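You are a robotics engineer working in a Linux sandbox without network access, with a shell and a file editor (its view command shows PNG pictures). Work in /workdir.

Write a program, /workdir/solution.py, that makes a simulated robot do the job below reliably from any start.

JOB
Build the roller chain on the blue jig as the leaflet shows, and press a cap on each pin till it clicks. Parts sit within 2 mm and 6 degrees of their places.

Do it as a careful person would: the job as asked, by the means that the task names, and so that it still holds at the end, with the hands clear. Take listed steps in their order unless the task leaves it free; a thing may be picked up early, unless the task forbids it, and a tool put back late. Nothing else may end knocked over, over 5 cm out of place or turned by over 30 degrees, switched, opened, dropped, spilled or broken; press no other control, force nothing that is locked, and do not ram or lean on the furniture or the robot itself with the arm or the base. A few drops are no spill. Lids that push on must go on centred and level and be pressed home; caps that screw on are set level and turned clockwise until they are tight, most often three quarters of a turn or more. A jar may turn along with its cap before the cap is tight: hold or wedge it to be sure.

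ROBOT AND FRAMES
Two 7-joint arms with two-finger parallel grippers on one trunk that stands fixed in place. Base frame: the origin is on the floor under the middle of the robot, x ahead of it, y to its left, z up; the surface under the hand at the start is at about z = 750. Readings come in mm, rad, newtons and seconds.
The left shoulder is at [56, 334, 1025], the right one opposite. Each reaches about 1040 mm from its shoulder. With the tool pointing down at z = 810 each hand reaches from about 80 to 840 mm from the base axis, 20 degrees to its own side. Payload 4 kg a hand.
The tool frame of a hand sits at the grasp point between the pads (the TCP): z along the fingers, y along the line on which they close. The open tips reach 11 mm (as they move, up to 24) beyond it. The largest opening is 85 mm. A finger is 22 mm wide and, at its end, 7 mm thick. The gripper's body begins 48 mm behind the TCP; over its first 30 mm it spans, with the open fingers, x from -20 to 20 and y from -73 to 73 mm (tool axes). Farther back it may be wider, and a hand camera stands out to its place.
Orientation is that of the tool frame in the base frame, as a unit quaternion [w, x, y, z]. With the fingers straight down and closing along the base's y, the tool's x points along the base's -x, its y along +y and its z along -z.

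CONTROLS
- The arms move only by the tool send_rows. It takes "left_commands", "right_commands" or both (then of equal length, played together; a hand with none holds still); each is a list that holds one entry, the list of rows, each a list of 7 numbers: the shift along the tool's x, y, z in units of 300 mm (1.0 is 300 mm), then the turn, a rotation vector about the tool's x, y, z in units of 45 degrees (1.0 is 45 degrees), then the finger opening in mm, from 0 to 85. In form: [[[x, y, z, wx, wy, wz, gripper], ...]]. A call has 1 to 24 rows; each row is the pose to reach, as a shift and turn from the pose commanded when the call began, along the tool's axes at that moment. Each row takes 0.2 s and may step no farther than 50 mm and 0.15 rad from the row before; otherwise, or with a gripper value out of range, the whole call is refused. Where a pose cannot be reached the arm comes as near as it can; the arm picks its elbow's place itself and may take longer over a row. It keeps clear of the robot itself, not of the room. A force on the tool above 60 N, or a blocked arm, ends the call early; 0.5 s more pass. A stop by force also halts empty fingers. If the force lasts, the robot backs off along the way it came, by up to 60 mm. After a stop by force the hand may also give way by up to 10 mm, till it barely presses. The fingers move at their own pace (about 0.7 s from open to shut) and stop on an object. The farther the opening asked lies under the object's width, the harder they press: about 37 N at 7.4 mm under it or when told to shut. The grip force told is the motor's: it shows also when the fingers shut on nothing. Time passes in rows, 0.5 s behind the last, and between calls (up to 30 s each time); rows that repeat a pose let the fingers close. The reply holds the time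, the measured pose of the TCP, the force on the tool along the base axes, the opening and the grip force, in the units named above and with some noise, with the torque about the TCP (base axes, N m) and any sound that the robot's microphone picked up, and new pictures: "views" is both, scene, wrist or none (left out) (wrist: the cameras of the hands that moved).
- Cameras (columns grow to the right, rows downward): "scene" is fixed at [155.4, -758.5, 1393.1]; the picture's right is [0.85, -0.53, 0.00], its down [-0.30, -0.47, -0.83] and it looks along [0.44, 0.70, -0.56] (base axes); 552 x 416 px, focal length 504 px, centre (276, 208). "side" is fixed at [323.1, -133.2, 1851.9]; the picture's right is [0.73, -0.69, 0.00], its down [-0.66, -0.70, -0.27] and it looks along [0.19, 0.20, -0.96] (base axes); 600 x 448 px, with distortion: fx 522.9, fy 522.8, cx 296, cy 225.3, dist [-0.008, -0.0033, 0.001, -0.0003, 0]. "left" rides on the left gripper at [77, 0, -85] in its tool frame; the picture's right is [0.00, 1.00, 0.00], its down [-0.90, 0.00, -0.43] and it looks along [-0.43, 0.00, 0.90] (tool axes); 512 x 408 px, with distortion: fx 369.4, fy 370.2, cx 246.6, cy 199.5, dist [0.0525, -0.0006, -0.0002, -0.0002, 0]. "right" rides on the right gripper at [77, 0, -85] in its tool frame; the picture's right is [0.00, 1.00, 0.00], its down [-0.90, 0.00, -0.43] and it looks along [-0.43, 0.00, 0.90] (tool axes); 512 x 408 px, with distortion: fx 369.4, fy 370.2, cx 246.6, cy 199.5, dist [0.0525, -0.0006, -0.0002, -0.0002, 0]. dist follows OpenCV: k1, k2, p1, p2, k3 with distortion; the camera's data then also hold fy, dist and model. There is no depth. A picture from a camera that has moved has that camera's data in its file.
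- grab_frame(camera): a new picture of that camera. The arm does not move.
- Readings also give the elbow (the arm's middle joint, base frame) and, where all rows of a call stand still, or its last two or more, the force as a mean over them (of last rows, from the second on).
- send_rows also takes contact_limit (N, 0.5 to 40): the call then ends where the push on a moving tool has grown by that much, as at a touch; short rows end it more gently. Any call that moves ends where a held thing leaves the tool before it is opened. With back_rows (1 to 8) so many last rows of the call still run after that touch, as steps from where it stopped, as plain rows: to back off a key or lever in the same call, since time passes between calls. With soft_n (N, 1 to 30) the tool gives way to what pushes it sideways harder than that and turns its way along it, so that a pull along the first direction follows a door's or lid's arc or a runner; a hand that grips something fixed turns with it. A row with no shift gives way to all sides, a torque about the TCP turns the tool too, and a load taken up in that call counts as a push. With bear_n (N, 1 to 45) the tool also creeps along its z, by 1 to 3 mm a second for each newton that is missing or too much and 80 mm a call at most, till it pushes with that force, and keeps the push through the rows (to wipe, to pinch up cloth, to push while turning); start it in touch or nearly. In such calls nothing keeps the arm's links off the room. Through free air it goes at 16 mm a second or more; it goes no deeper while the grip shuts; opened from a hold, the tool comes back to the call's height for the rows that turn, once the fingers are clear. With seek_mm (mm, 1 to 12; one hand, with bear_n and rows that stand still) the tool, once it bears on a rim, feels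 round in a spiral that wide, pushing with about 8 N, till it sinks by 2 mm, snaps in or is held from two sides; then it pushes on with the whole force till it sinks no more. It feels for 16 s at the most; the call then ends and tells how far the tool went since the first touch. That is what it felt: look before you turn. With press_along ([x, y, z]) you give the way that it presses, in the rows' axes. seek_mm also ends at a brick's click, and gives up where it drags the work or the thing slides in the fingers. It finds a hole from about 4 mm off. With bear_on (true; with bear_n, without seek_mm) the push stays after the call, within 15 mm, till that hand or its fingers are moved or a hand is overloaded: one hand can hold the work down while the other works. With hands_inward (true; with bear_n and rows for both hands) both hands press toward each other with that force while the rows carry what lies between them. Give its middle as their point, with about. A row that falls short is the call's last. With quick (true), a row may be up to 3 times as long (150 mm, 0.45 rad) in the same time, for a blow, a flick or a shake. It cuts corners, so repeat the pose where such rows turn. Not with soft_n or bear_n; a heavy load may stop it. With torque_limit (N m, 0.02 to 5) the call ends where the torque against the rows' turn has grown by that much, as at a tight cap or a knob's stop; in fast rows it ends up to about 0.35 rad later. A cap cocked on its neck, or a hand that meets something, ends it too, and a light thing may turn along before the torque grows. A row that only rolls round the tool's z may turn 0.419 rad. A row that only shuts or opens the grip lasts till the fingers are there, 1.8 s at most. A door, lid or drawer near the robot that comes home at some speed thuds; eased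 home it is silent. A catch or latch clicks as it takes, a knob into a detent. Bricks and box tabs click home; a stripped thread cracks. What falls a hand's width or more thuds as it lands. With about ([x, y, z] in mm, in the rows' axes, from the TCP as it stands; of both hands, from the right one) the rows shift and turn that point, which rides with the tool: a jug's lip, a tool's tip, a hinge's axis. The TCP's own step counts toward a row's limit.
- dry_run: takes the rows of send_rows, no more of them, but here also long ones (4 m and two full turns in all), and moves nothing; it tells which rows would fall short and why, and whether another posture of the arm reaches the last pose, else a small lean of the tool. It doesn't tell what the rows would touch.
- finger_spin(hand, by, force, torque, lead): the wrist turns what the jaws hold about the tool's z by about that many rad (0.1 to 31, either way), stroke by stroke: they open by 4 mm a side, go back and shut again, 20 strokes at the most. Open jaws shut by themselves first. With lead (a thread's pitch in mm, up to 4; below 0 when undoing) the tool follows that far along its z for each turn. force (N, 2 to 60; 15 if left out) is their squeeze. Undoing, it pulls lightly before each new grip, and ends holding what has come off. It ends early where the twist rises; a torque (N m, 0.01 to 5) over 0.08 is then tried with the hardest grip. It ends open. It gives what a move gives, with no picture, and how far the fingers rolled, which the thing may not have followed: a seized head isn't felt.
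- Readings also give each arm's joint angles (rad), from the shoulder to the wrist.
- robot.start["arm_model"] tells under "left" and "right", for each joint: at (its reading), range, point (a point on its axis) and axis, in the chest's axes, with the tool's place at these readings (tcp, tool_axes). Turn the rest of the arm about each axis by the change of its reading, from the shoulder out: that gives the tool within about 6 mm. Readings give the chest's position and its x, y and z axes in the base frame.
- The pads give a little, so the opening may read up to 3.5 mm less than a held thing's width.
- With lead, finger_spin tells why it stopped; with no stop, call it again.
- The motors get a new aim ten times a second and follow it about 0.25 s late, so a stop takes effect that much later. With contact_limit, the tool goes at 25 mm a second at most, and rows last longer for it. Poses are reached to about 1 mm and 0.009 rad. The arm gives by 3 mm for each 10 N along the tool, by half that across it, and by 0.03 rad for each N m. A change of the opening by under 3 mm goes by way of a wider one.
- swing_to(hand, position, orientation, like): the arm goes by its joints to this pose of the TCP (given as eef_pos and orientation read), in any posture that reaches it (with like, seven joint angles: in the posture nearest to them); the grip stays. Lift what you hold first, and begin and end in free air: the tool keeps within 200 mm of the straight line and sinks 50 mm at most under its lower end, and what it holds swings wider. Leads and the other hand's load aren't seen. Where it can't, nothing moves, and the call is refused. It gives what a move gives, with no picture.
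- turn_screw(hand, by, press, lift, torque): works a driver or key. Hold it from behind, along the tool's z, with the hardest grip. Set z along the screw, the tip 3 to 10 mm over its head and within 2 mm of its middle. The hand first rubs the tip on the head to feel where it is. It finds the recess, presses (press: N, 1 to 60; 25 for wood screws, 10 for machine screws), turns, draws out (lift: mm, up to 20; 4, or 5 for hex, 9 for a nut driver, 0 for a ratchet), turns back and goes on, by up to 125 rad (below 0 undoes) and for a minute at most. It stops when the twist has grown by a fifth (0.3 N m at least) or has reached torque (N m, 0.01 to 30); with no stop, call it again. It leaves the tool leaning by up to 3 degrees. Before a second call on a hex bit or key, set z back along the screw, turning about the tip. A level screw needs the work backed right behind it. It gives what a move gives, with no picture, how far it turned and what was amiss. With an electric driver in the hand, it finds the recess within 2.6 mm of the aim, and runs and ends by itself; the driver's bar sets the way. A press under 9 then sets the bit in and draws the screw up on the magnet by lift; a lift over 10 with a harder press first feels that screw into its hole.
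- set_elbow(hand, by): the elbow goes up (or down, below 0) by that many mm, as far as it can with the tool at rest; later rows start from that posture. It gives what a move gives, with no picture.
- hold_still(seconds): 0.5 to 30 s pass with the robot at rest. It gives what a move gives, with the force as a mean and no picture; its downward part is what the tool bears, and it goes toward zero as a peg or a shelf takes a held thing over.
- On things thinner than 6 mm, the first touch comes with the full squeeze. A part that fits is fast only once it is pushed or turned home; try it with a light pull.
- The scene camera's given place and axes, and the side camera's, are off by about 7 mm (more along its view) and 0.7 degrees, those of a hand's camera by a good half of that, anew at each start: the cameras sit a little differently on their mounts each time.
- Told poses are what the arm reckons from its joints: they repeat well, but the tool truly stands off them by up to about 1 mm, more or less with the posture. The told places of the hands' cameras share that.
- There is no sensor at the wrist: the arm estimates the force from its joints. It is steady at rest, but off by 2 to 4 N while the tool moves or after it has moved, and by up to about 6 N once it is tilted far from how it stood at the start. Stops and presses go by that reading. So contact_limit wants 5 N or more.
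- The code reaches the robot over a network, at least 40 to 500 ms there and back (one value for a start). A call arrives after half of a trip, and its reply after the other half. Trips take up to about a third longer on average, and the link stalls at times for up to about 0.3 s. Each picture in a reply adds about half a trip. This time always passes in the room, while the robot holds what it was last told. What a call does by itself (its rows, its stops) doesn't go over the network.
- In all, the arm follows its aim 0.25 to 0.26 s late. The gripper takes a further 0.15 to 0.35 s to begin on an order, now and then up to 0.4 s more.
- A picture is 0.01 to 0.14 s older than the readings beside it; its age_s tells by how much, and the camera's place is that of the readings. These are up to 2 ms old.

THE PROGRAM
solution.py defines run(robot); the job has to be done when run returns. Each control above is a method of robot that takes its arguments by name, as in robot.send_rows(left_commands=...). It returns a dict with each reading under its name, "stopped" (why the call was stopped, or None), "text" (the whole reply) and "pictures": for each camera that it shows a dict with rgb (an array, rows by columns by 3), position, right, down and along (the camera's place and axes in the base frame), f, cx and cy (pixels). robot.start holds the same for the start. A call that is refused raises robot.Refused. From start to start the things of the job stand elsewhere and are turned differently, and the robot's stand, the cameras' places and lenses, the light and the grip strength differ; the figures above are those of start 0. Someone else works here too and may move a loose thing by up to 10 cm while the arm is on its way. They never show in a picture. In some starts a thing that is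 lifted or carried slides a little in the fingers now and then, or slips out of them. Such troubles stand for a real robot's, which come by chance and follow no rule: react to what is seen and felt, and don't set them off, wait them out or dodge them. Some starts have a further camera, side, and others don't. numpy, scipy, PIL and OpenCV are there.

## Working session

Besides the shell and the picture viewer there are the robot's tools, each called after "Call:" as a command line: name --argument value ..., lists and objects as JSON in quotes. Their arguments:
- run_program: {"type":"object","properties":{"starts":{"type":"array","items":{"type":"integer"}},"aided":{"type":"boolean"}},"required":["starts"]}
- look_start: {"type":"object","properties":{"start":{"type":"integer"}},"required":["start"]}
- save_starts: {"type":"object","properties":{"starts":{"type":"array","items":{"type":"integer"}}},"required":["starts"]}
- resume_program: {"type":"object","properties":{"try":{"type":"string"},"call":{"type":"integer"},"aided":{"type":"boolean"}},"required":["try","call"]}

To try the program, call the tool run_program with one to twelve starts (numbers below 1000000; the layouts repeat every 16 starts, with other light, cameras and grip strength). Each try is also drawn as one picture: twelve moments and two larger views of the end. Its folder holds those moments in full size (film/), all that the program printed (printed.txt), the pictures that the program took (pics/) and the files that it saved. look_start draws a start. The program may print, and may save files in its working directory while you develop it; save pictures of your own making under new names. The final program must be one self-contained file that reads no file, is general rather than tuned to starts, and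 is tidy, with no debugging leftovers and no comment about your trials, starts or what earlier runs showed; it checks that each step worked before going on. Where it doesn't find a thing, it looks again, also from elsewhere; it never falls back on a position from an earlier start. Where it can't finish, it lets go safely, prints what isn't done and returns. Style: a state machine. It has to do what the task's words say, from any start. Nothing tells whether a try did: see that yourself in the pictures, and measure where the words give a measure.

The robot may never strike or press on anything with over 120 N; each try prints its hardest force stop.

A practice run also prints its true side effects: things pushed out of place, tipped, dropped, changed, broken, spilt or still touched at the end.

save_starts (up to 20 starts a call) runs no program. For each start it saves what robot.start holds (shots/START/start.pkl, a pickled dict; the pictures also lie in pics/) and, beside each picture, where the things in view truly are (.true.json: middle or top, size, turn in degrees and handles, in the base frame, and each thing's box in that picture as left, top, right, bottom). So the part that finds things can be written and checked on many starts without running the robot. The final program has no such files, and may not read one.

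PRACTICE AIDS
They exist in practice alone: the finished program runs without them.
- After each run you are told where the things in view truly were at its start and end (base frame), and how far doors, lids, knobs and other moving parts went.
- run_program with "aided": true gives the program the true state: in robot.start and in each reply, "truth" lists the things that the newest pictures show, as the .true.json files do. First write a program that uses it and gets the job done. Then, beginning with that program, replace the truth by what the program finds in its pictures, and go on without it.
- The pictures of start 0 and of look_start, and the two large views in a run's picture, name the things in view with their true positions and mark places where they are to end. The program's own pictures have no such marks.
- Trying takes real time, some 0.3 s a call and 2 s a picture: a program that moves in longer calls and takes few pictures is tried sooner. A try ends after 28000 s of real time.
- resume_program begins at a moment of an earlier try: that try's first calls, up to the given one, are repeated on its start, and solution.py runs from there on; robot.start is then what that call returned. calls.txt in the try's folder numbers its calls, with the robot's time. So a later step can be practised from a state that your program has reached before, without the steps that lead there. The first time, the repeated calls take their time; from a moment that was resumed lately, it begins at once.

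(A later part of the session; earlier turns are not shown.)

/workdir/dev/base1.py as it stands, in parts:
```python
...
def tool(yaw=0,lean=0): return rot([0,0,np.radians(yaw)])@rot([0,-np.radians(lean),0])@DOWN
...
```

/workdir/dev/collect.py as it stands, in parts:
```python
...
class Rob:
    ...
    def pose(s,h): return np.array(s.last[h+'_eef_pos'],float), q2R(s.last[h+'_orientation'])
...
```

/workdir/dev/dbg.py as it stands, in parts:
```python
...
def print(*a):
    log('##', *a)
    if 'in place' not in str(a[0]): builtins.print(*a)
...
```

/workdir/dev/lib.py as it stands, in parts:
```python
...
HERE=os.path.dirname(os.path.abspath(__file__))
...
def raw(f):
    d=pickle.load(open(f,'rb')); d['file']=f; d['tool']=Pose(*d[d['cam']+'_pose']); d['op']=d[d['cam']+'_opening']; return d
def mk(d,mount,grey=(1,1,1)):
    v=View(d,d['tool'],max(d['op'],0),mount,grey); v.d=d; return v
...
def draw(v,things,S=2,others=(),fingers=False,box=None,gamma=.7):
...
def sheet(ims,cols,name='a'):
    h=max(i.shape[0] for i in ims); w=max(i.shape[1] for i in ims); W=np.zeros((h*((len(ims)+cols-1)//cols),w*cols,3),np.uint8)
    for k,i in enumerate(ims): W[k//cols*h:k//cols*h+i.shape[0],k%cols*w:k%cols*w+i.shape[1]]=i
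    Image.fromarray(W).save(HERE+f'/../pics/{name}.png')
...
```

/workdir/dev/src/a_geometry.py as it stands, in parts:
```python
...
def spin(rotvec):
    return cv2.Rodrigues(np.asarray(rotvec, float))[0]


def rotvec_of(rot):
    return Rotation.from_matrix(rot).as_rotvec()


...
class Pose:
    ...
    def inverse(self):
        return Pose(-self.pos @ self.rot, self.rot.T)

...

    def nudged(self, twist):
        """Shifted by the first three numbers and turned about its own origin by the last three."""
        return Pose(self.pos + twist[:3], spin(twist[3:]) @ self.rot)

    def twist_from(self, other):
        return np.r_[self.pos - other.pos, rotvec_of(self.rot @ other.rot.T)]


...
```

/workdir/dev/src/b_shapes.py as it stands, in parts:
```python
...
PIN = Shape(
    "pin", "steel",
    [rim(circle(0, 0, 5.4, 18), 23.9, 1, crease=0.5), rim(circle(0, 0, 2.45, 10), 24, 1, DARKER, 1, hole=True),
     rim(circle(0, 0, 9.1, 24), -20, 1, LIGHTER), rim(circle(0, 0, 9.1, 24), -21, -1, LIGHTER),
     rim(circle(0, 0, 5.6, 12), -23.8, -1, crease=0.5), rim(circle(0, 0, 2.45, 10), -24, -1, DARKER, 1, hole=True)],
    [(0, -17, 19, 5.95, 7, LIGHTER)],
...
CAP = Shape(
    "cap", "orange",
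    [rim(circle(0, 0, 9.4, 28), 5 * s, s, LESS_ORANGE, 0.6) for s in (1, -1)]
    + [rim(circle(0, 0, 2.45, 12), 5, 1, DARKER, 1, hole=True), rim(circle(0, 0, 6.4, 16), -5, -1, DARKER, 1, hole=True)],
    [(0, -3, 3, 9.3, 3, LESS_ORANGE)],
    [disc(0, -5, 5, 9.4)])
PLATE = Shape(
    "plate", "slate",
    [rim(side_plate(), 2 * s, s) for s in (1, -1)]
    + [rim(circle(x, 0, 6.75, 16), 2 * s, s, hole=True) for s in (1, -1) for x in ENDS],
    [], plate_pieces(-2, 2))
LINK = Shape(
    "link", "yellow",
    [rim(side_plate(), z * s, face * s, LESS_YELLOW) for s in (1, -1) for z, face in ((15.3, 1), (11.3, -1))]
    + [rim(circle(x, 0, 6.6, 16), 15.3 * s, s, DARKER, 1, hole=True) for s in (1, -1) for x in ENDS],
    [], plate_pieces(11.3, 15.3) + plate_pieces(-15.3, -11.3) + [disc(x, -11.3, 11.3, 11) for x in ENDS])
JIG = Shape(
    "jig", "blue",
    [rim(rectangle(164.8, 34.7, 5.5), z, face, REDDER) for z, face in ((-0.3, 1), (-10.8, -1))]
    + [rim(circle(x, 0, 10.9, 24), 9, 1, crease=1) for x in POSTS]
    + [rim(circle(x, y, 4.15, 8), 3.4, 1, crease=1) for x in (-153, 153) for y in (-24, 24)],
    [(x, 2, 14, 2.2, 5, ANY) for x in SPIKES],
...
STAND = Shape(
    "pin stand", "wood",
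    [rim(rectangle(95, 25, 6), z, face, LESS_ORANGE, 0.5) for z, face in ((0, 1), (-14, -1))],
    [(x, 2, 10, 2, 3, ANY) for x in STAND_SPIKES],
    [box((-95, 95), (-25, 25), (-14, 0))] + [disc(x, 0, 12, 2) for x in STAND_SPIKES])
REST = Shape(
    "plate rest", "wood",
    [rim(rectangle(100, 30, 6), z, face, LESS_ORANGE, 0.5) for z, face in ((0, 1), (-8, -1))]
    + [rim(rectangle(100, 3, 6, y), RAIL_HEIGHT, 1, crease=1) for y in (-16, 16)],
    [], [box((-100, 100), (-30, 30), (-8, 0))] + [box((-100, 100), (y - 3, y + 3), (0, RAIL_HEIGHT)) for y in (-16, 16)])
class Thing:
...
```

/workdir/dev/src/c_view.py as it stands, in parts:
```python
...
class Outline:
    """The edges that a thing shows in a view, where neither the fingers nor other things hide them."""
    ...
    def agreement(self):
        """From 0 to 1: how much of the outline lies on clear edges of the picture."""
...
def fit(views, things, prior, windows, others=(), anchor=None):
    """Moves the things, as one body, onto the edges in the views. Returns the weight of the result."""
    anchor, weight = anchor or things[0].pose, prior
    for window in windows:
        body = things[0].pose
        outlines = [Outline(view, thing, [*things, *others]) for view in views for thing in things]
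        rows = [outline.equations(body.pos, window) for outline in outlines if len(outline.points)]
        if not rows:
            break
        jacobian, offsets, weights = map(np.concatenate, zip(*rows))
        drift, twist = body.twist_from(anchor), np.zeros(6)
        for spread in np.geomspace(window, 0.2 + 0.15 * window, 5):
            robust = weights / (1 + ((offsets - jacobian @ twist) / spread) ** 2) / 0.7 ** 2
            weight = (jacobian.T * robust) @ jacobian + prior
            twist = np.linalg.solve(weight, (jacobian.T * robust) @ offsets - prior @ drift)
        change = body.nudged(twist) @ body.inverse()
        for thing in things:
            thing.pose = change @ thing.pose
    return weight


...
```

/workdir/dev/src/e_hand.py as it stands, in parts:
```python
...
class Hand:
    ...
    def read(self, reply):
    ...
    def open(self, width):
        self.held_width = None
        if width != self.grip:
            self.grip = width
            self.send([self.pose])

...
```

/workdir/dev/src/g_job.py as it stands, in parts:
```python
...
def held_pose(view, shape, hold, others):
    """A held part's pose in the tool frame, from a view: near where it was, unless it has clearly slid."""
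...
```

```bash
cd /workdir; cat dev/src/f_plan.py dev/dbg.py dev/build.py dev/lib.py
```

```text
# ---------------------------------------------------------------- planning grips and places

def wire(pieces, step):
    """Points about a step apart on the lines between the corners of each piece."""
    points = np.concatenate([np.linspace(a, b, int(norm(np.subtract(a, b)) / step) + 2)
                             for piece in pieces for a, b in combinations(piece, 2)])
    return points[np.unique((points / [step / 1.5, step / 1.5, step / 3]).round(), axis=0, return_index=True)[1]]


@lru_cache(maxsize=None)
def finger_points(opening):
    pieces = finger_solids(opening).pieces
    return np.r_[np.concatenate(pieces), wire(pieces[:4], 4), wire(pieces[4:], 9)]


# The gripper's body, the camera and the wrist, in the tool frame.
BODY_POINTS = wire([box((-20, 20), (-40, 40), (-48, -78)), box((50, 108), (-24, 24), (-74, -118)),
                    disc(0, -78, -170, 45), disc(0, -170, -330, 55)], 18)


class Room:
    """The free space over the table."""

    def __init__(self, relief):
        self.relief, self.near, self.far = relief, relief.widened(2), relief.widened(9)

    @staticmethod
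    def sunk(relief, points):
        return (relief.at(points) - points[:, 2]).max()

    def lack(self, tool, openings):
        """How far the tool has to rise to stand clear, with the fingers at each of these openings."""
        fingers = np.concatenate([finger_points(round(opening)) for opening in openings])
        return max(self.sunk(self.near, tool(fingers)) + 0.7, self.sunk(self.far, tool(BODY_POINTS)) + 8, 0)

    def lack_in_passing(self, tool, opening, load):
        points = tool(np.r_[finger_points(round(opening / 5) * 5), BODY_POINTS, load])
        return max(self.sunk(self.far, points) + 18, TABLE + 35 - points[:, 2].min())

    def free_spots(self):
        """Places on the table, in reach of both hands, that are far from all things."""
        space = cv2.distanceTransform((self.relief.heights < TABLE + 1).astype(np.uint8), cv2.DIST_L2, 3)
        spots = np.array(box(range(380, 661, 20), range(-200, 201, 20), [TABLE]))
        space = space[Relief.cells(spots)]
        merit = np.minimum(space, 80) - 0.1 * np.linalg.norm(spots - [470, 0, TABLE], axis=1)
        chosen = []
        for k in np.argsort(-merit):
            if space[k] > 55 and all(norm(spots[k] - spot) > 70 for spot in chosen):
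                chosen.append(spots[k])
        return chosen[:8]

    def viewpoint(self, hand, spot, distance, yaws):
        """The least awkward pose from which the hand's camera sees the spot ahead of the fingers, or None."""
        aim = hand.mount([0, -0.12 * distance, distance])
        rots = [tool_rot(yaw * DEG, lean * DEG) for yaw in yaws for lean in (0, -12, -24, -36, 12, 24)]
        poses = [Pose(spot - rot @ aim, rot) for rot in rots]
        poses = [(pose.raised(lack), lack) for pose in poses for lack in [max(self.lack_in_passing(pose, OPEN, [Z]), 0)]]
        cost, pose = min(((hand.strain(pose) + lack / 5, pose) for pose, lack in poses), key=itemgetter(0))
        return pose if cost < 30 else None


class Slot:
    """A part's place in the jig's frame, and how far above that place it first meets a spike or a pin."""

    def __init__(self, name, shape, x, z, entry):
        self.name, self.shape, self.pose, self.entry = name, shape, Pose([x, 0, z]), entry


STEPS = [[Slot(f"pin {k + 1}", PIN, x, 24, SPIKE_HEIGHT) for k, x in enumerate(SPIKES)],
         [Slot(f"lower plate {k + 1}", PLATE, x, 6, 44) for k, x in enumerate((-PITCH, PITCH))],
         [Slot(f"roller link {k + 1}", LINK, x, 23.4, 40) for k, x in enumerate((-2 * PITCH, 0, 2 * PITCH))],
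         [Slot(f"upper plate {k + 1}", PLATE, x, 41, 9) for k, x in enumerate((-PITCH, PITCH))],
         [Slot(f"cap {k + 1}", CAP, x, 49, 4) for k, x in enumerate(SPIKES)]]

# Where a part is gripped (along its z), how wide it is there, and how far the tips go past that point at best and least.
Grip = namedtuple("Grip", "z width bite least_bite")
GRIPS = {PIN: Grip(6, 12, 12, 2), CAP: Grip(0, 19, 4, 0), PLATE: Grip(0, 20, 4, -1), LINK: Grip(0, 20, 11, 1)}
ROUND = (PIN, CAP)
LENGTH = 76
YAWS = [spin(yaw * DEG * Z) for yaw in range(0, 360, 15)]
LEANS = (0, -8, 8, -16, 16, -24, 24, -32, 32, -40, -48, -58, -66)


def settled(shape, rot):
    """The way to rest nearest to this rotation, and how many quarter turns it is from the way the part is built in."""
    up = rot[2]
    if abs(up[2]) > 0.7 or shape is PLATE:
        axis, height, turns = np.sign(up[2]) * Z, shape.height / 2, 2 * (shape in ROUND and up[2] < 0)
    else:
        axis, height, turns = unit(up * [shape in ROUND, 1, 0]), shape.solids.corners[:, 1].max(), 1
    pivot = cross(rot @ axis, Z)
    return Pose(height * Z, spin(unit(pivot) * np.arcsin(min(norm(pivot), 1))) @ rot), turns


def closings(part):
    """The directions along which the fingers may close on the part, each with the part's width there."""
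    x, y, z = part.pose.rot.T
    width = GRIPS[part.shape].width
    if part.shape in ROUND:
        level = unit(cross(Z, z)) if abs(z[2]) < 0.999 else x
        ways = [spin(angle * DEG * z) @ level for angle in range(0, 360, 15)]
        return [(way, width) for way in ways if abs(way[2]) < 0.15]
    ways = [(y, width), (-y, width), (x, LENGTH), (-x, LENGTH)]
    return [(way, width) for way, width in ways if abs(way[2]) < 0.65]


# A way to move a part: the tool's poses at both ends, the opening to come with, and the slot (None: the table).
Plan = namedtuple("Plan", "cost hand part pick width opening put slot")


class Planner:
    """Finds the best way to bring one part to a slot, or else to a better place or stance on the table."""

    def __init__(self, scene, part, slots, failed):
        self.scene, self.part, self.slots, self.failed = scene, part, slots, failed
        self.room, self.grip = scene.room(part), GRIPS[part.shape]
        self.spots, self.turns = self.room.free_spots(), settled(part.shape, part.pose.rot)[1]

    def looseness(self, hold, width):
        """A cost for holding the part off the middle of the pads."""
        x, _, z = hold(self.grip.z * Z)
        short = (self.grip.bite - tip_reach(width) + z) / (self.grip.bite - self.grip.least_bite)
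        return 3 * max(short, 0) ** 2 + (x / 6) ** 2 if short <= 1 and abs(x) < 9 else np.inf

    def picks(self, hands):
        for (way, width), lean in product(closings(self.part), LEANS):
            down = spin(-lean * DEG * way) @ unit(way * way[2] - Z)
            tool = Pose(self.part.pose(self.grip.z * Z) - (tip_reach(width) - self.grip.bite) * down,
                        np.c_[cross(way, down), way, down])
            for hand in hands:
                repeats = sum(norm(tool.twist_from(pose) * [1, 1, 1, 60, 60, 60]) < 15 for pose in self.failed)
                strain = max(hand.strain(tool), hand.strain(tool.raised(45)))
                yield strain + 8 * repeats + 6 * (width == LENGTH), hand, tool, width

    def targets(self, rot, closing, width):
        """Poses that the part, gripped in this rotation, may be put down in: cost, pose and slot."""
        for slot in self.slots if self.turns == 0 and width < LENGTH else ():
            for yaw in YAWS[::1 if self.part.shape in ROUND else 12]:
                yield 0, self.scene.jig.pose @ slot.pose @ Pose(rot=yaw), slot
        for angle in (0, 90, -90) if self.turns else (0,):
            rest, turns = settled(self.part.shape, spin(angle * DEG * closing) @ rot)
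            if turns <= self.turns:
                cost = 8 * bool(self.slots) + 60 * (turns == self.turns > 0)
                for (rank, spot), yaw in product(enumerate(self.spots), YAWS):
                    if turns != 1 or abs((yaw @ rest.rot)[1, 2]) > 0.9:
                        yield cost + 0.5 * rank, Pose(spot, yaw) @ rest, None

    def puts(self, hand, tool, hold, width, limit):
        """The ways to put the held part down that cost less than the limit, cheapest first."""
        options, grip_pose = [], hold.inverse()
        for cost, target, slot in self.targets(tool.rot @ hold.rot, tool.rot[:, 1], width):
            put = target @ grip_pose
            if cost < limit and (slot is None or put.rot[2, 2] < -0.83):
                cost += max(hand.strain(put), hand.strain(put.raised(slot.entry + 25 if slot else 25)))
                options.append((cost + 0.05 * abs(put.rot - tool.rot).sum(), target, put, slot))
        for cost, target, put, slot in sorted((option for option in options if option[0] < limit), key=itemgetter(0)):
            yield cost, target, put.raised(self.room.lack(put, (width, min(width + 12, OPEN)))), slot

    def best(self, hands):
        best, hopeless = Plan(200, *[None] * 7), set()
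        for cost, hand, tool, width in sorted(self.picks(hands), key=itemgetter(0)):
            if cost >= best.cost:
                break
            for margin, tightness in ((16, 0), (9, 2)):
                openings = (width, min(width + margin / 2, OPEN), min(width + margin, OPEN))
                pick = tool.raised(self.room.lack(tool, openings))
                hold = pick.inverse() @ self.part.pose
                so_far = cost + tightness + self.looseness(hold, width)
                kind = hand, *hold.pos.round(), *hold.rot[:, 2].round(2), width, self.part.shape in ROUND or hold.rot[1].sum() > 0
                if so_far >= best.cost or (kind, round(so_far)) in hopeless:
                    continue
                hopeless.update((kind, dearer) for dearer in range(round(so_far), 200))
                for put_cost, target, put, slot in self.puts(hand, pick, hold, width, best.cost - so_far):
                    hold = put.inverse() @ target
                    total = cost + tightness + put_cost + self.looseness(hold, width)
                    pick = self.part.pose @ hold.inverse()
                    if total < best.cost and self.room.lack(pick, openings) < 0.3:
                        best = Plan(total, hand, self.part, pick, width, openings[-1], put, slot)
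                    if cost + put_cost > best.cost - 0.3:
                        break
        return best if best.hand else None




# ==== development only
import builtins, pickle, time, traceback
np.set_printoptions(suppress=True, precision=1, linewidth=250)
_N = [0]
def log(*a):
    with open('log.txt', 'a') as f: builtins.print(*a, file=f)
def print(*a):
    log('##', *a)
    if 'in place' not in str(a[0]): builtins.print(*a)
def fp(p): return f"{p.pos} {(tool_angles(p.rot) / DEG).round()}"
def ft(t): return f"{t.shape.name}{t.pose.pos.round()}t{np.degrees(np.arccos(np.clip(t.pose.rot[2, 2], -1, 1))):.0f}c{t.credit or 0:.2f}"
_JOB = [None]
class Spy:
    def __init__(s, r): s.r = r; s.start = r.start; s.Refused = r.Refused
    def __getattr__(s, n):
        f = getattr(s.r, n)
        def g(**k):
            L = f(**k); _N[0] += 1
            if n == 'grab_frame':
                J = _JOB[0]; H = J.hands[k['camera'] == 'right']; d = dict(L['pictures'][H.name])
                d.update({'cam': H.name, H.name + '_pose': (H.pose.pos, H.pose.rot), H.name + '_opening': H.opening, 'truth': L.get('truth'), 'mount': (H.mount.pos, H.mount.rot), 'grey': H.grey, 'state': J.statename,
                          'hold': J.hold and (J.hold.pos, J.hold.rot), 'shape': J.plan and J.plan.part.shape.name, 'slot': J.plan and J.plan.slot and J.plan.slot.name,
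                          'things': J.scene and [(t.shape.name, t.pose.pos, t.pose.rot, t.credit, next((x.name for x, u in J.scene.built.items() if u is t), None)) for t in J.scene.things()]})
                pickle.dump(d, open(f'{_N[0]:03d}_{J.statename}.pkl', 'wb')); log(f'  {_N[0]} pic')
                return L
            h = k.get('hand') or ('left' if 'left_commands' in k else 'right'); w, x, y, z = L[h + '_orientation']
            extra = ' | '.join(l[:170] for l in L['text'].split('\n') if not l.startswith(('t:', 'left_', 'right_', 'chest', 'left joints', 'right joints', 'truth', 'stopped in row')))
            st = L['stopped'] and ('CONTACT' if 'force on the tool changed' in L['stopped'] else L['stopped'][:150])
            log(f"  {_N[0]} t{L['t']:.0f} {n[:4]} {h[0]} {fp(Pose(L[h + '_eef_pos'], Rotation.from_quat([x, y, z, w]).as_matrix()))} op{L[h + '_opening']} F{np.round(L[h + '_contact_force']).astype(int)}", ' '.join(f'{a[:4]}{b}' for a, b in k.items() if 'comm' not in a and a not in ('hand', 'press_along')), st or '', extra)
            return L
        return g
def _wrap(name):
    f = getattr(Job, name)
    def g(s):
        s.statename = name; P = s.plan
        log(name.upper(), (f"{ft(P.part)} {P.hand.name[0]} pick {fp(P.pick)} put {fp(P.put)} {P.slot and P.slot.name} cost {P.cost:.1f}" if name in ('look', 'grasp') else ''))
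        return f(s)
    setattr(Job, name, g)
for _n in STATES: _wrap(_n)
_held, _upd = held_pose, Scene.update
def held_pose(view, shape, hold, *a):
    r = _held(view, shape, hold, *a); log(f"     held {r[0]:.2f} change {r[1].twist_from(hold) * [1, 1, 1, 57, 57, 57]}"); return r
def _update(s, *a, **k):
    old = list(s.loose); t0 = time.process_time(); _upd(s, *a, **k)
    log(f"     update {time.process_time() - t0:.1f}s", *['-' + ft(t) for t in old if t not in s.loose], *['+' + ft(t) for t in s.loose if t not in old])
Scene.update = _update
def run(robot):
    J = _JOB[0] = Job(Spy(robot)); J.statename = 'init'
    try: J.run()
    except Exception: log(traceback.format_exc()); builtins.print(traceback.format_exc()[-600:])
    log('END', time.process_time())
import glob,sys,re
s=''.join(open(f).read().rstrip('\n')+'\n\n\n' for f in sorted(glob.glob('/workdir/dev/src/[a-z]_*.py'))).rstrip('\n')+'\n'
if len(sys.argv)>1:
    job=s[s.index('    # ---- states'):]; states=re.findall(r'\n    def (\w+)\(self\)',job)
    s=s.replace("            if norm(error[:2]) <","            log('     align err',error*[1,1,1,57,57,57],'jig',(seat@slot.pose.inverse()).pos-self.scene.jig.pose.pos)\n            if norm(error[:2]) <")
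    s=s.replace("        if mark > 0.4 and","        log(f'     check {mark:.2f}',error*[1,1,1,57,57,57])\n        if mark > 0.4 and")
    s=s.replace("        return (self.hand.pose @ self.hold).pos[2] - seat.pos[2]","        g = (self.hand.pose @ self.hold).pos[2] - seat.pos[2]\n        if getattr(self,'_g',0)!=g: log(f'     gap {g:.1f}')\n        self._g=g; return g")
    s+=f'STATES={states}\n'+open('/workdir/dev/dbg.py').read()
open('/workdir/solution.py','w').write(s); compile(s,'s','exec'); print(len(s.splitlines()),'lines')
import glob,pickle,sys,os,time,json
HERE=os.path.dirname(os.path.abspath(__file__))
for _f in sorted(glob.glob(HERE+'/src/[a-z]_*.py')): exec(compile(open(_f).read(),_f,'exec'))
from PIL import Image
np.set_printoptions(suppress=True,precision=2,linewidth=200)
def rundir(s): return glob.glob(HERE+f'/../runs/00[67]_start{s}')[0]
def told(d):
    u,_,vt=np.linalg.svd(np.array([d['right'],d['down'],d['along']],float).T); return Pose(d['position'],u@vt)
def raw(f):
    d=pickle.load(open(f,'rb')); d['file']=f; d['tool']=Pose(*d[d['cam']+'_pose']); d['op']=d[d['cam']+'_opening']; return d
def mk(d,mount,grey=(1,1,1)):
    v=View(d,d['tool'],max(d['op'],0),mount,grey); v.d=d; return v
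def CAL(s): return {h:(m if h.startswith('g') else Pose(*m)) for h,m in pickle.load(open(HERE+'/cal.pk','rb'))[s].items()}
def views(s,pat='*',dirs=None):
    c=CAL(s); return [mk(d,c[d['cam']],c['g'+d['cam']]) for D in (dirs or [rundir(s)]) for d in map(raw,sorted(glob.glob(D+f'/{pat}.pkl')))]
KIND={'chain pin':PIN,'roller link':LINK,'retaining cap':CAP,'outer plate':PLATE}
def draw(v,things,S=2,others=(),fingers=False,box=None,gamma=.7):
    im=cv2.resize((255*(v.rgb/255.)**gamma).astype(np.uint8),None,fx=S,fy=S,interpolation=cv2.INTER_CUBIC)
    for t in things:
        for a in (Outline(v,t,[*things,*others]).pixels+.5)*S-.5: cv2.circle(im,(int(a[0]*8),int(a[1]*8)),9,(0,255,0),-1,cv2.LINE_AA,3)
    if fingers:
        for p in v.fingers.pieces: cv2.polylines(im,[cv2.convexHull(((v.project(v.tool(p))+.5)*S).astype(np.int32))],True,(255,255,0),1)
    if box:
        c=np.clip((v.project(things[0].pose.pos)*S).astype(int),box,[im.shape[1]-box,im.shape[0]-box]); im=im[c[1]-box:c[1]+box,c[0]-box:c[0]+box]
    return im
def sheet(ims,cols,name='a'):
    h=max(i.shape[0] for i in ims); w=max(i.shape[1] for i in ims); W=np.zeros((h*((len(ims)+cols-1)//cols),w*cols,3),np.uint8)
    for k,i in enumerate(ims): W[k//cols*h:k//cols*h+i.shape[0],k%cols*w:k%cols*w+i.shape[1]]=i
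    Image.fromarray(W).save(HERE+f'/../pics/{name}.png')
def true_things(d):
    out=[]
    for t in d['truth'] or []:
        if t['name'] in KIND:
            sh=KIND[t['name']]; p=np.array(t['centre'],float); T=Thing(sh,Pose(p,spin(t['yaw']*DEG*Z))); T.tilt=t['tilt']; T.raw=t
            if sh is LINK and not t['tilt'] and p[2]==765: T.pose.pos[2]=765.3
            out.append(T)
    return out
```

```bash
cd /workdir; ls runs/012_start6/*.pkl | sed 's/.*\///' | tr '\n' ' '; cat >> dev/lib.py <<'E'
def dv(f):
    d=raw(f); v=mk(d,Pose(*d['mount']),d['grey']); return v
SH={s.name:s for s in (PIN,CAP,PLATE,LINK,JIG,STAND,REST)}
def known(v):
    out=[]
    for n,p,r,c,b in v.d['things'] or []:
        t=Thing(SH[n],Pose(p,r)); t.credit=c; t.built=b; out.append(t)
    return out
def heldthing(v): return Thing(SH[v.d['shape']],v.tool@Pose(*v.d['hold']))
def pk(run,n): return dv(glob.glob(HERE+f'/../runs/{run}/{n:03d}_*.pkl')[0])
E
cat > dev/t20.py <<'E'
from lib import *
ims=[]
for n in (191,197,199,250):
    v=pk('012_start6',n); ims.append(draw(v,[heldthing(v)] if n in(197,199) else [],S=1.4))
sheet(ims,2)
E
cd dev; export OMP_NUM_THREADS=1 OPENBLAS_NUM_THREADS=1; python3 t20.py
```

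```text
003_survey.pkl 005_survey.pkl 007_survey.pkl 009_survey.pkl 011_survey.pkl 014_survey.pkl 016_survey.pkl 018_survey.pkl 020_survey.pkl 022_survey.pkl 024_calibrate.pkl 026_calibrate.pkl 028_calibrate.pkl 030_calibrate.pkl 033_calibrate.pkl 035_calibrate.pkl 037_calibrate.pkl 039_calibrate.pkl 041_look.pkl 047_align.pkl 049_align.pkl 055_check.pkl 057_look.pkl 063_align.pkl 065_align.pkl 071_check.pkl 073_look.pkl 079_align.pkl 081_align.pkl 087_check.pkl 090_look.pkl 096_align.pkl 098_align.pkl 104_check.pkl 106_look.pkl 112_align.pkl 114_align.pkl 120_check.pkl 122_look.pkl 128_align.pkl 130_align.pkl 136_check.pkl 139_look.pkl 145_align.pkl 147_align.pkl 154_check.pkl 157_look.pkl 164_align.pkl 166_align.pkl 172_check.pkl 175_look.pkl 181_align.pkl 183_align.pkl 189_check.pkl 191_look.pkl 197_align.pkl 199_align.pkl 201_align.pkl 203_align.pkl 205_align.pkl 214_align.pkl 216_align.pkl 218_align.pkl 220_align.pkl 222_align.pkl 231_align.pkl 233_align.pkl 235_align.pkl 237_align.pkl 239_align.pkl 250_check.pkl 252_look.pkl 258_align.pkl 260_align.pkl 266_check.pkl 268_look.pkl 274_align.pkl 276_align.pkl 282_check.pkl 284_look.pkl 290_align.pkl 292_align.pkl 298_check.pkl 300_look.pkl 306_align.pkl 308_align.pkl 314_check.pkl 317_look.pkl 323_align.pkl 325_align.pkl 327_align.pkl 333_check.pkl 
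```

View /workdir/pics/a.png

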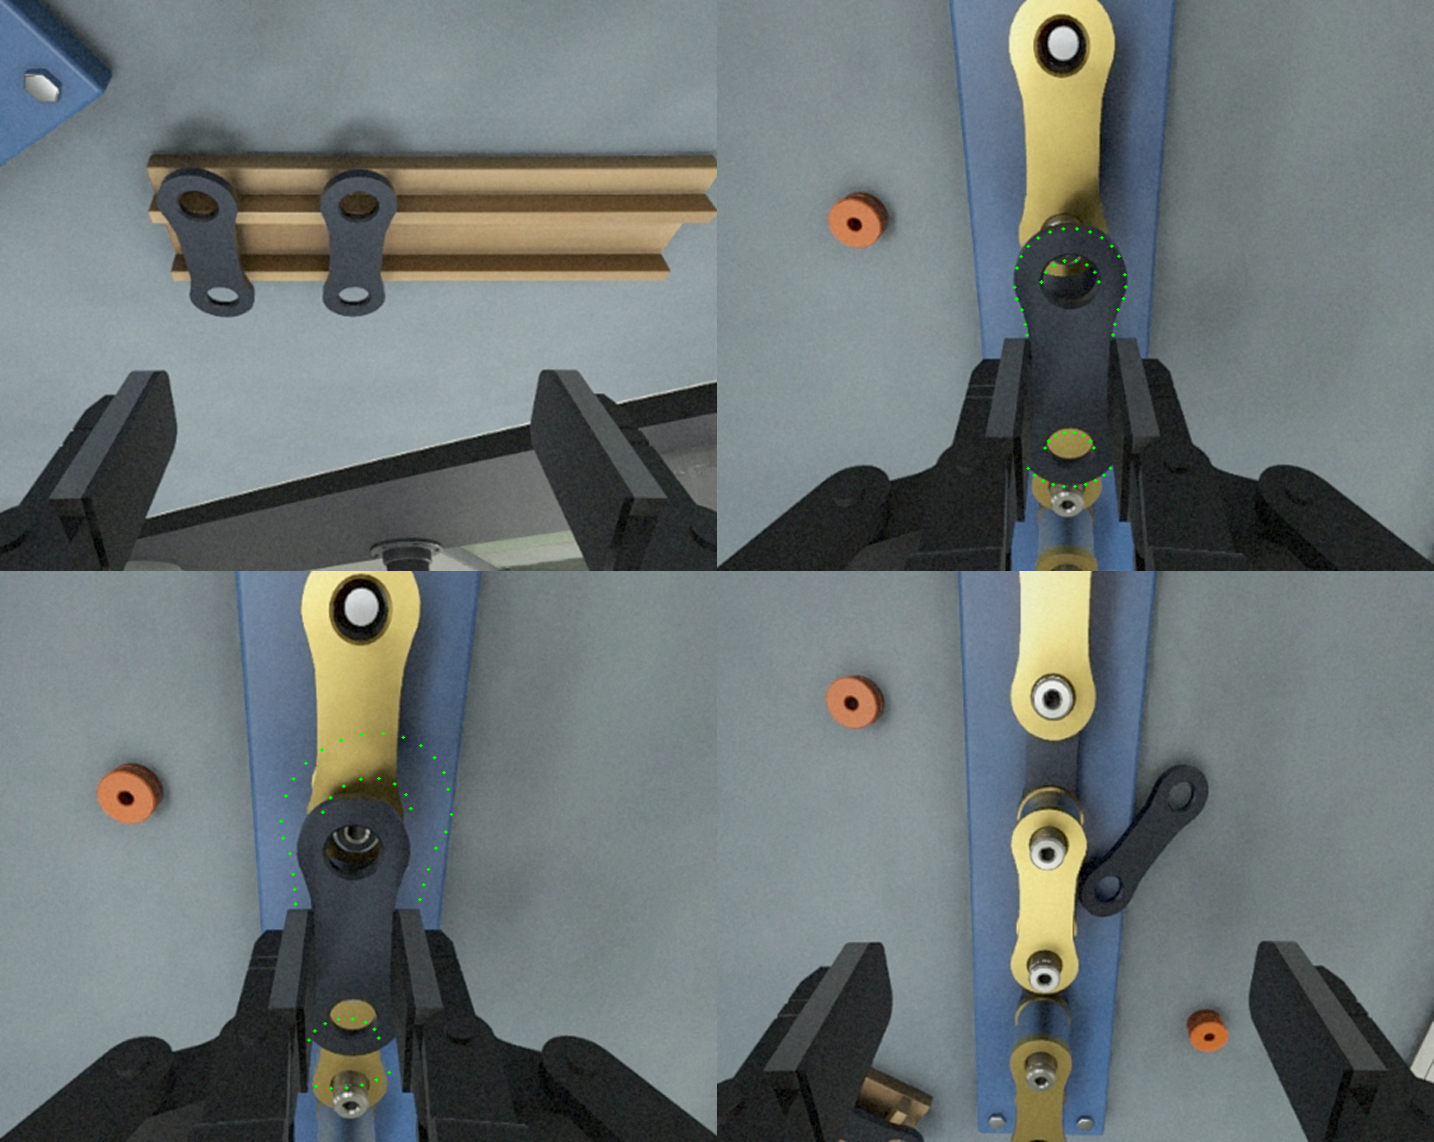

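```bash
cd /workdir/dev; cat > t21.py <<'E'
from lib import *
for n in (197,199,201):
    v=pk('012_start6',n); h=Pose(*v.d['hold']); print(n,v.d['file'][-20:],h.pos,v.opening)
    t=heldthing(v); print(' agree',Outline(v,t).agreement())
    m,p=held_pose(v,PLATE,h,[]); print(' ',m,p.twist_from(h)*[1,1,1,57,57,57])
E
export OMP_NUM_THREADS=1 OPENBLAS_NUM_THREADS=1; python3 t21.py; grep -n -A3 -E "^  (197|199) pic" ../runs/012_start6/log.txt
```

```text
197 start6/197_align.pkl [ 0.17  0.   22.76] 20.1
 agree 0.39290738023304933
  0.16130906338454806 [ 1.1   0.11  0.22 -0.04  1.01  0.92]
199 start6/199_align.pkl [ 1.27  0.11 22.98] 20.1
 agree 0.15823633048653374
  0.0 [-0.64 -0.3  -0.14 -0.07 -2.65  1.5 ]
201 start6/201_align.pkl [ 0.63 -0.18 22.84] 20.1
 agree 0.0
  0.0 [-0.  0.  0.  0.  0. -0.]
341:  197 pic
342-     held 0.16 change [ 1.1  0.1  0.2 -0.   1.   0.9]
343-     align err [ -1.4  -1.3 -17.2  -0.8  -0.3   1.3] jig [0.  0.1 0.3]
344-  198 t368 send r [589.2   8.9 842.5] [-89.   1.   0.] op20.1 F[-1  1  2]   
345:  199 pic
346-     held 0.00 change [-0.6 -0.3 -0.1 -0.1 -2.6  1.5]
347-     align err [ 0.7  1.  -3.2  2.3  0.2  1.5] jig [0.2 0.  0.5]
348-  200 t370 send r [593.5 -17.2 890.5] [-87.  -2.   0.] op20.1 F[0 1 0]   
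```

```bash
cd /workdir/dev; python3 - <<'E'
import re
p='src/c_view.py'; s=open(p).read()
s=s.replace("""        change = body.nudged(twist) @ body.inverse()
        for thing in things:
            thing.pose = change @ thing.pose
""","""        for thing in things:
            thing.pose = thing.pose.nudged(twist, body.pos)
""")
open(p,'w').write(s)
p='src/a_geometry.py'; s=open(p).read()
s=s.replace('''    def nudged(self, twist):
        """Shifted by the first three numbers and turned about its own origin by the last three."""
        return Pose(self.pos + twist[:3], spin(twist[3:]) @ self.rot)
''','''    def nudged(self, twist, pivot=None):
        """Turned about the pivot (or its own origin) by the last three numbers and shifted by the first three."""
        pivot, turn = self.pos if pivot is None else pivot, spin(twist[3:])
        return Pose(pivot + turn @ (self.pos - pivot) + twist[:3], trued(turn @ self.rot))
''')
s=s.replace('''def rotvec_of(rot):''','''def trued(rot):
    """The rotation without the rounding errors that products of rotations gather."""
    return 1.5 * rot - 0.5 * rot @ rot.T @ rot


def rotvec_of(rot):''')
open(p,'w').write(s)
E
python3 build.py dev; cat ../tr.py
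```

```text
1461 lines
import json,glob,sys,pickle
def truth(s):
    out={}
    for f in sorted(glob.glob(f'shots/{s}/pics/*.true.json')):
        for t in json.load(open(f))['things']:
            out[(t['name'],tuple(t['centre']))]=t
    return sorted(out.values(),key=lambda t:(t['name'],t['centre'][1]))
if __name__=='__main__':
  for s in sys.argv[1:]:
    st=pickle.load(open(f'shots/{s}/start.pkl','rb'))
    print('START',s,list(st['pictures']),st['left_eef_pos'],st['right_eef_pos'],st['chest position'])
    by={}
    for t in truth(s):
        by.setdefault(t['name'],[]).append(f"({t['centre'][0]:.0f},{t['centre'][1]:.0f},{t['centre'][2]:.0f}|{t['yaw']:.0f}"+(f" TILT{t['tilt']}" if t['tilt'] else '')+')')
    for k,v in by.items(): print('  ',k,' '.join(v))
```

Call:
run_program --starts '[0,1,2,5,6,10]' --aided true

```text
start 0: the program ran to its end; ended at 820 s after 417 calls; force stops 0; side effects: none; picture: runs/013_start0/film.png
truly, at the start (base frame, mm): chain pin middle [544.0, 379.0, 774.0], turned -107.0 degrees; outer plate middle [637.0, -195.0, 770.0], turned 10.0 degrees; chain pin middle [797.0, 142.0, 774.0], turned 79.0 degrees; outer plate middle [647.0, -248.0, 770.0], turned 10.0 degrees; chain pin middle [717.0, 266.0, 774.0], turned 118.0 degrees; outer plate middle [657.0, -301.0, 770.0], turned 10.0 degrees; chain pin middle [774.0, 9.0, 774.0], turned -17.0 degrees; outer plate middle [666.0, -354.0, 770.0], turned 10.0 degrees; roller link middle [425.0, 152.0, 765.0], turned 74.0 degrees; roller link middle [749.0, 76.0, 765.0], turned -99.0 degrees; roller link middle [736.0, -174.0, 765.0], turned 78.0 degrees; retaining cap middle [720.0, 218.0, 755.0], turned 159.0 degrees; retaining cap middle [724.0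, 162.0, 755.0], turned -104.0 degrees; retaining cap middle [593.0, -445.0, 755.0], turned 119.0 degrees; retaining cap middle [529.0, -300.0, 755.0], turned -139.0 degrees; pin stand middle [600.0, 310.0, 763.0], turned -90.0 degrees
truly, at the end (base frame, mm): chain pin middle [640.0, 85.0, 786.0], turned -107.0 degrees; outer plate middle [640.0, 60.0, 803.0], turned -90.0 degrees; chain pin middle [640.0, 35.0, 786.0], turned 79.0 degrees; outer plate middle [640.0, 61.0, 768.0], turned 90.0 degrees; chain pin middle [640.0, -65.0, 786.0], turned 37.0 degrees; outer plate middle [640.0, -39.0, 803.0], turned 90.0 degrees; chain pin middle [640.0, -15.0, 786.0], turned -17.0 degrees; outer plate middle [640.0, -39.0, 768.0], turned 90.0 degrees; roller link middle [640.0, 110.0, 786.0], turned 90.0 degrees; roller link middle [640.0, 11.0, 786.0], turned -90.0 degrees; roller link middle [640.0, -89.0, 786.0], turned 90.0 degrees; retaining cap middle [640.0, 85.0, 811.0], turned 150.0 degrees; retaining cap middle [640.0, 35.0, 811.0], turned -104.0 degrees; retaining cap middle [640.0, -65.0, 811.0], turned 119.0 degrees; retaining cap middle [640.0, -15.0, 811.0], turned -140.0 degrees; vee block middle [400.0, -650.0, 771.0], turned 0.0 degrees
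The chain is built and all four caps have clicked.

start 1: the program ran to its end; ended at 716 s after 267 calls; force stops 0; side effects: none; picture: runs/013_start1/film.png
truly, at the start (base frame, mm): chain pin middle [664.0, -72.0, 786.0], turned -141.0 degrees; outer plate middle [644.0, -309.0, 770.0], turned -6.0 degrees; chain pin middle [733.0, 326.0, 774.0], turned -42.0 degrees; outer plate middle [638.0, -363.0, 770.0], turned -6.0 degrees; chain pin middle [716.0, -124.0, 757.0], turned 100.0 degrees; outer plate middle [632.0, -416.0, 770.0], turned -6.0 degrees; chain pin middle [806.0, 243.0, 774.0], turned -179.0 degrees; outer plate middle [626.0, -470.0, 770.0], turned -6.0 degrees; roller link middle [498.0, -24.0, 765.0], turned 15.0 degrees; roller link middle [680.0, 161.0, 765.0], turned 103.0 degrees; roller link middle [839.0, 156.0, 765.0], turned -132.0 degrees; retaining cap middle [772.0, -281.0, 755.0], turned -68.0 degrees; retaining cap middle [719.0, -451.0, 755.0], turned -106.0 degrees; retaining cap middle [510.0, -526.0, 755.0], turned -107.0 degrees; retaining cap middle [492.0, -231.0, 755.0], turned 42.0 degrees; plate rest middle [635.0, -389.0, 759.0], turned -96.0 degrees
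truly, at the end (base frame, mm): chain pin middle [640.0, -15.0, 786.0], turned -141.0 degrees; outer plate middle [644.0, -309.0, 770.0], turned -6.0 degrees; chain pin middle [640.0, -65.0, 786.0], turned -72.0 degrees; outer plate middle [638.0, -363.0, 770.0], turned -6.0 degrees; chain pin middle [716.0, -124.0, 757.0], turned 100.0 degrees; outer plate middle [632.0, -416.0, 770.0], turned -6.0 degrees; chain pin middle [640.0, -115.0, 786.0], turned 151.0 degrees; outer plate middle [626.0, -470.0, 770.0], turned -6.0 degrees; roller link middle [498.0, -24.0, 765.0], turned 15.0 degrees; roller link middle [680.0, 161.0, 765.0], turned 103.0 degrees; roller link middle [839.0, 156.0, 765.0], turned -132.0 degrees; retaining cap middle [772.0, -281.0, 755.0], turned -68.0 degrees; retaining cap middle [719.0, -451.0, 755.0], turned -106.0 degrees; retaining cap middle [510.0, -526.0, 755.0], turned -107.0 degrees; retaining cap middle [492.0, -231.0, 755.0], turned 42.0 degrees; plate rest middle [635.0, -389.0, 759.0], turned -96.0 degrees
Not done: pin 1, lower plate 1, lower plate 2, roller link 1, roller link 2, roller link 3, upper plate 1, upper plate 2, cap 1, cap 2, cap 3, cap 4

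start 2: the program ran to its end; ended at 598 s after 366 calls; force stops 0; side effects: none; picture: runs/013_start2/film.png
truly, at the start (base frame, mm): chain pin middle [429.0, 170.0, 774.0], turned -145.0 degrees; outer plate middle [619.0, -271.0, 770.0], turned -25.0 degrees; chain pin middle [520.0, 208.0, 788.0], turned -43.0 degrees; outer plate middle [596.0, -319.0, 770.0], turned -25.0 degrees; chain pin middle [535.0, 354.0, 774.0], turned -43.0 degrees; outer plate middle [573.0, -368.0, 770.0], turned -25.0 degrees; chain pin middle [403.0, -108.0, 774.0], turned -137.0 degrees; outer plate middle [550.0, -417.0, 770.0], turned -25.0 degrees; roller link middle [574.0, 132.0, 765.0], turned 90.0 degrees; roller link middle [663.0, 211.0, 765.0], turned 136.0 degrees; roller link middle [417.0, -26.0, 765.0], turned 167.0 degrees; retaining cap middle [621.0, -500.0, 755.0], turned -155.0 degrees; retaining cap middle [611.0, -176.0, 755.0], turned 31.0 degrees; retaining cap middle [481.0, -433.0, 755.0], turned 129.0 degrees; retaining cap middle [468.0, -154.0, 755.0], turned 15.0 degrees; pin stand middle [502.0, 221.0, 763.0], turned -88.0 degrees
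truly, at the end (base frame, mm): chain pin middle [540.0, -115.0, 786.0], turned -145.0 degrees; outer plate middle [540.0, -140.0, 768.0], turned 90.0 degrees; chain pin middle [540.0, -65.0, 786.0], turned -44.0 degrees; outer plate middle [540.0, -140.0, 803.0], turned 90.0 degrees; chain pin middle [540.0, -15.0, 786.0], turned -43.0 degrees; outer plate middle [540.0, -40.0, 803.0], turned -90.0 degrees; chain pin middle [540.0, -165.0, 786.0], turned -137.0 degrees; outer plate middle [540.0, -40.0, 768.0], turned 90.0 degrees; roller link middle [540.0, -90.0, 786.0], turned 90.0 degrees; roller link middle [540.0, 10.0, 786.0], turned 90.0 degrees; roller link middle [540.0, -190.0, 786.0], turned -90.0 degrees; retaining cap middle [540.0, -165.0, 811.0], turned -158.0 degrees; retaining cap middle [540.0, -65.0, 811.0], turned 32.0 degrees; retaining cap middle [540.0, -115.0, 811.0], turned 130.0 degrees; retaining cap middle [540.0, -15.0, 811.0], turned 15.0 degrees; plate rest middle [586.0, -343.0, 759.0], turned -110.0 degrees
A plate slipped out of the fingers.
A plate slipped out of the fingers.
The chain is built and all four caps have clicked.

start 5: the program ran to its end; ended at 609 s after 348 calls; force stops 0; side effects: none; picture: runs/013_start5/film.png
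truly, at the start (base frame, mm): chain pin middle [506.0, 245.0, 774.0], turned 156.0 degrees; outer plate middle [549.0, -257.0, 770.0], turned 9.0 degrees; chain pin middle [807.0, 235.0, 774.0], turned -17.0 degrees; outer plate middle [557.0, -311.0, 770.0], turned 9.0 degrees; chain pin middle [649.0, 104.0, 786.0], turned -164.0 degrees; outer plate middle [565.0, -364.0, 770.0], turned 9.0 degrees; chain pin middle [746.0, 170.0, 774.0], turned -1.0 degrees; outer plate middle [573.0, -418.0, 770.0], turned 9.0 degrees; roller link middle [713.0, 380.0, 765.0], turned 122.0 degrees; roller link middle [531.0, -21.0, 765.0], turned -56.0 degrees; roller link middle [771.0, -21.0, 765.0], turned 161.0 degrees; retaining cap middle [761.0, -121.0, 755.0], turned -120.0 degrees; retaining cap middle [805.0, 129.0, 755.0], turned -63.0 degrees; retaining cap middle [722.0, -308.0, 755.0], turned -34.0 degrees; retaining cap middle [733.0, -262.0, 755.0], turned 54.0 degrees; plate rest middle [561.0, -338.0, 759.0], turned -81.0 degrees
truly, at the end (base frame, mm): chain pin middle [640.0, -15.0, 786.0], turned 156.0 degrees; outer plate middle [640.0, 60.0, 803.0], turned 90.0 degrees; chain pin middle [640.0, -65.0, 786.0], turned -14.0 degrees; outer plate middle [640.0, -40.0, 803.0], turned 90.0 degrees; chain pin middle [640.0, 85.0, 786.0], turned -163.0 degrees; outer plate middle [640.0, 60.0, 768.0], turned 90.0 degrees; chain pin middle [640.0, 35.0, 786.0], turned -1.0 degrees; outer plate middle [640.0, -40.0, 768.0], turned 90.0 degrees; roller link middle [640.0, 110.0, 786.0], turned 90.0 degrees; roller link middle [640.0, 10.0, 786.0], turned -90.0 degrees; roller link middle [640.0, -90.0, 786.0], turned 90.0 degrees; retaining cap middle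 [640.0, 85.0, 811.0], turned -123.0 degrees; retaining cap middle [640.0, 35.0, 811.0], turned -61.0 degrees; retaining cap middle [640.0, -65.0, 811.0], turned -32.0 degrees; retaining cap middle [640.0, -15.0, 811.0], turned 56.0 degrees; vee block middle [400.0, -650.0, 771.0], turned 0.0 degrees
The chain is built and all four caps have clicked.

start 6: the program ran to its end; ended at 788 s after 363 calls; force stops 0; side effects: none; picture: runs/013_start6/film.png
truly, at the start (base frame, mm): chain pin middle [606.0, 142.0, 774.0], turned -127.0 degrees; outer plate middle [494.0, -190.0, 770.0], turned -33.0 degrees; chain pin middle [632.0, 212.0, 774.0], turned 76.0 degrees; outer plate middle [465.0, -236.0, 770.0], turned -33.0 degrees; chain pin middle [594.0, 236.0, 774.0], turned 99.0 degrees; outer plate middle [436.0, -281.0, 770.0], turned -33.0 degrees; chain pin middle [680.0, -53.0, 774.0], turned -67.0 degrees; outer plate middle [406.0, -327.0, 770.0], turned -33.0 degrees; roller link middle [560.0, 449.0, 765.0], turned 17.0 degrees; roller link middle [652.0, 344.0, 765.0], turned -92.0 degrees; roller link middle [450.0, -1.0, 765.0], turned -107.0 degrees; retaining cap middle [512.0, 24.0, 755.0], turned -3.0 degrees; retaining cap middle [727.0, -144.0, 755.0], turned 2.0 degrees; retaining cap middle [612.0, -411.0, 755.0], turned -110.0 degrees; retaining cap middle [674.0, -134.0, 755.0], turned -25.0 degrees; plate rest middle [450.0, -258.0, 759.0], turned -123.0 degrees
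truly, at the end (base frame, mm): chain pin middle [590.0, -65.0, 786.0], turned -126.0 degrees; outer plate middle [494.0, -190.0, 770.0], turned -33.0 degrees; chain pin middle [590.0, -15.0, 786.0], turned 78.0 degrees; outer plate middle [465.0, -236.0, 770.0], turned -33.0 degrees; chain pin middle [590.0, 35.0, 786.0], turned 100.0 degrees; outer plate middle [590.0, -90.0, 769.0], turned 90.0 degrees; chain pin middle [590.0, -116.0, 786.0], turned -68.0 degrees; outer plate middle [590.0, 11.0, 768.0], turned 90.0 degrees; roller link middle [590.0, 60.0, 786.0], turned -90.0 degrees; roller link middle [590.0, -39.0, 786.0], turned -90.0 degrees; roller link middle [592.0, -146.0, 813.0], turned -90.0 degrees; retaining cap middle [512.0, 24.0, 755.0], turned -3.0 degrees; retaining cap middle [727.0, -144.0, 755.0], turned 2.0 degrees; retaining cap middle [612.0, -411.0, 755.0], turned -110.0 degrees; retaining cap middle [674.0, -134.0, 755.0], turned -25.0 degrees; vee block middle [350.0, -700.0, 771.0], turned 0.0 degrees
Not done: roller link 1, upper plate 1, upper plate 2, cap 1, cap 2, cap 3, cap 4

start 10: the program ran to its end; ended at 775 s after 323 calls; force stops 0; side effects: none; picture: runs/013_start10/film.png
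truly, at the start (base frame, mm): chain pin middle [489.0, 319.0, 774.0], turned -141.0 degrees; outer plate middle [505.0, -191.0, 770.0], turned -9.0 degrees; chain pin middle [534.0, 323.0, 774.0], turned 170.0 degrees; outer plate middle [496.0, -244.0, 770.0], turned -9.0 degrees; chain pin middle [495.0, 255.0, 774.0], turned -152.0 degrees; outer plate middle [487.0, -298.0, 770.0], turned -9.0 degrees; chain pin middle [568.0, 231.0, 788.0], turned 74.0 degrees; outer plate middle [479.0, -351.0, 770.0], turned -9.0 degrees; roller link middle [387.0, -73.0, 765.0], turned 61.0 degrees; roller link middle [662.0, 239.0, 765.0], turned -67.0 degrees; roller link middle [643.0, -331.0, 765.0], turned -130.0 degrees; retaining cap middle [710.0, -392.0, 755.0], turned 49.0 degrees; retaining cap middle [489.0, 5.0, 755.0], turned -21.0 degrees; retaining cap middle [739.0, -189.0, 755.0], turned 42.0 degrees; retaining cap middle [675.0, -235.0, 755.0], turned -117.0 degrees; plate rest middle [492.0, -271.0, 759.0], turned -99.0 degrees
truly, at the end (base frame, mm): chain pin middle [635.0, -61.0, 764.0], turned -41.0 degrees; outer plate middle [505.0, -191.0, 770.0], turned -9.0 degrees; chain pin middle [590.0, -115.0, 786.0], turned 22.0 degrees; outer plate middle [496.0, -244.0, 770.0], turned -9.0 degrees; chain pin middle [590.0, -65.0, 786.0], turned -151.0 degrees; outer plate middle [487.0, -298.0, 770.0], turned -9.0 degrees; chain pin middle [590.0, -15.0, 786.0], turned 77.0 degrees; outer plate middle [479.0, -351.0, 770.0], turned -9.0 degrees; roller link middle [387.0, -73.0, 765.0], turned 61.0 degrees; roller link middle [662.0, 239.0, 765.0], turned -67.0 degrees; roller link middle [643.0, -331.0, 765.0], turned -130.0 degrees; retaining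 cap middle [710.0, -392.0, 755.0], turned 49.0 degrees; retaining cap middle [489.0, 5.0, 755.0], turned -21.0 degrees; retaining cap middle [739.0, -189.0, 755.0], turned 42.0 degrees; retaining cap middle [675.0, -235.0, 755.0], turned -117.0 degrees; plate rest middle [492.0, -271.0, 759.0], turned -99.0 degrees
Not done: pin 1, lower plate 1, lower plate 2, roller link 1, roller link 2, roller link 3, upper plate 1, upper plate 2, cap 1, cap 2, cap 3, cap 4
```

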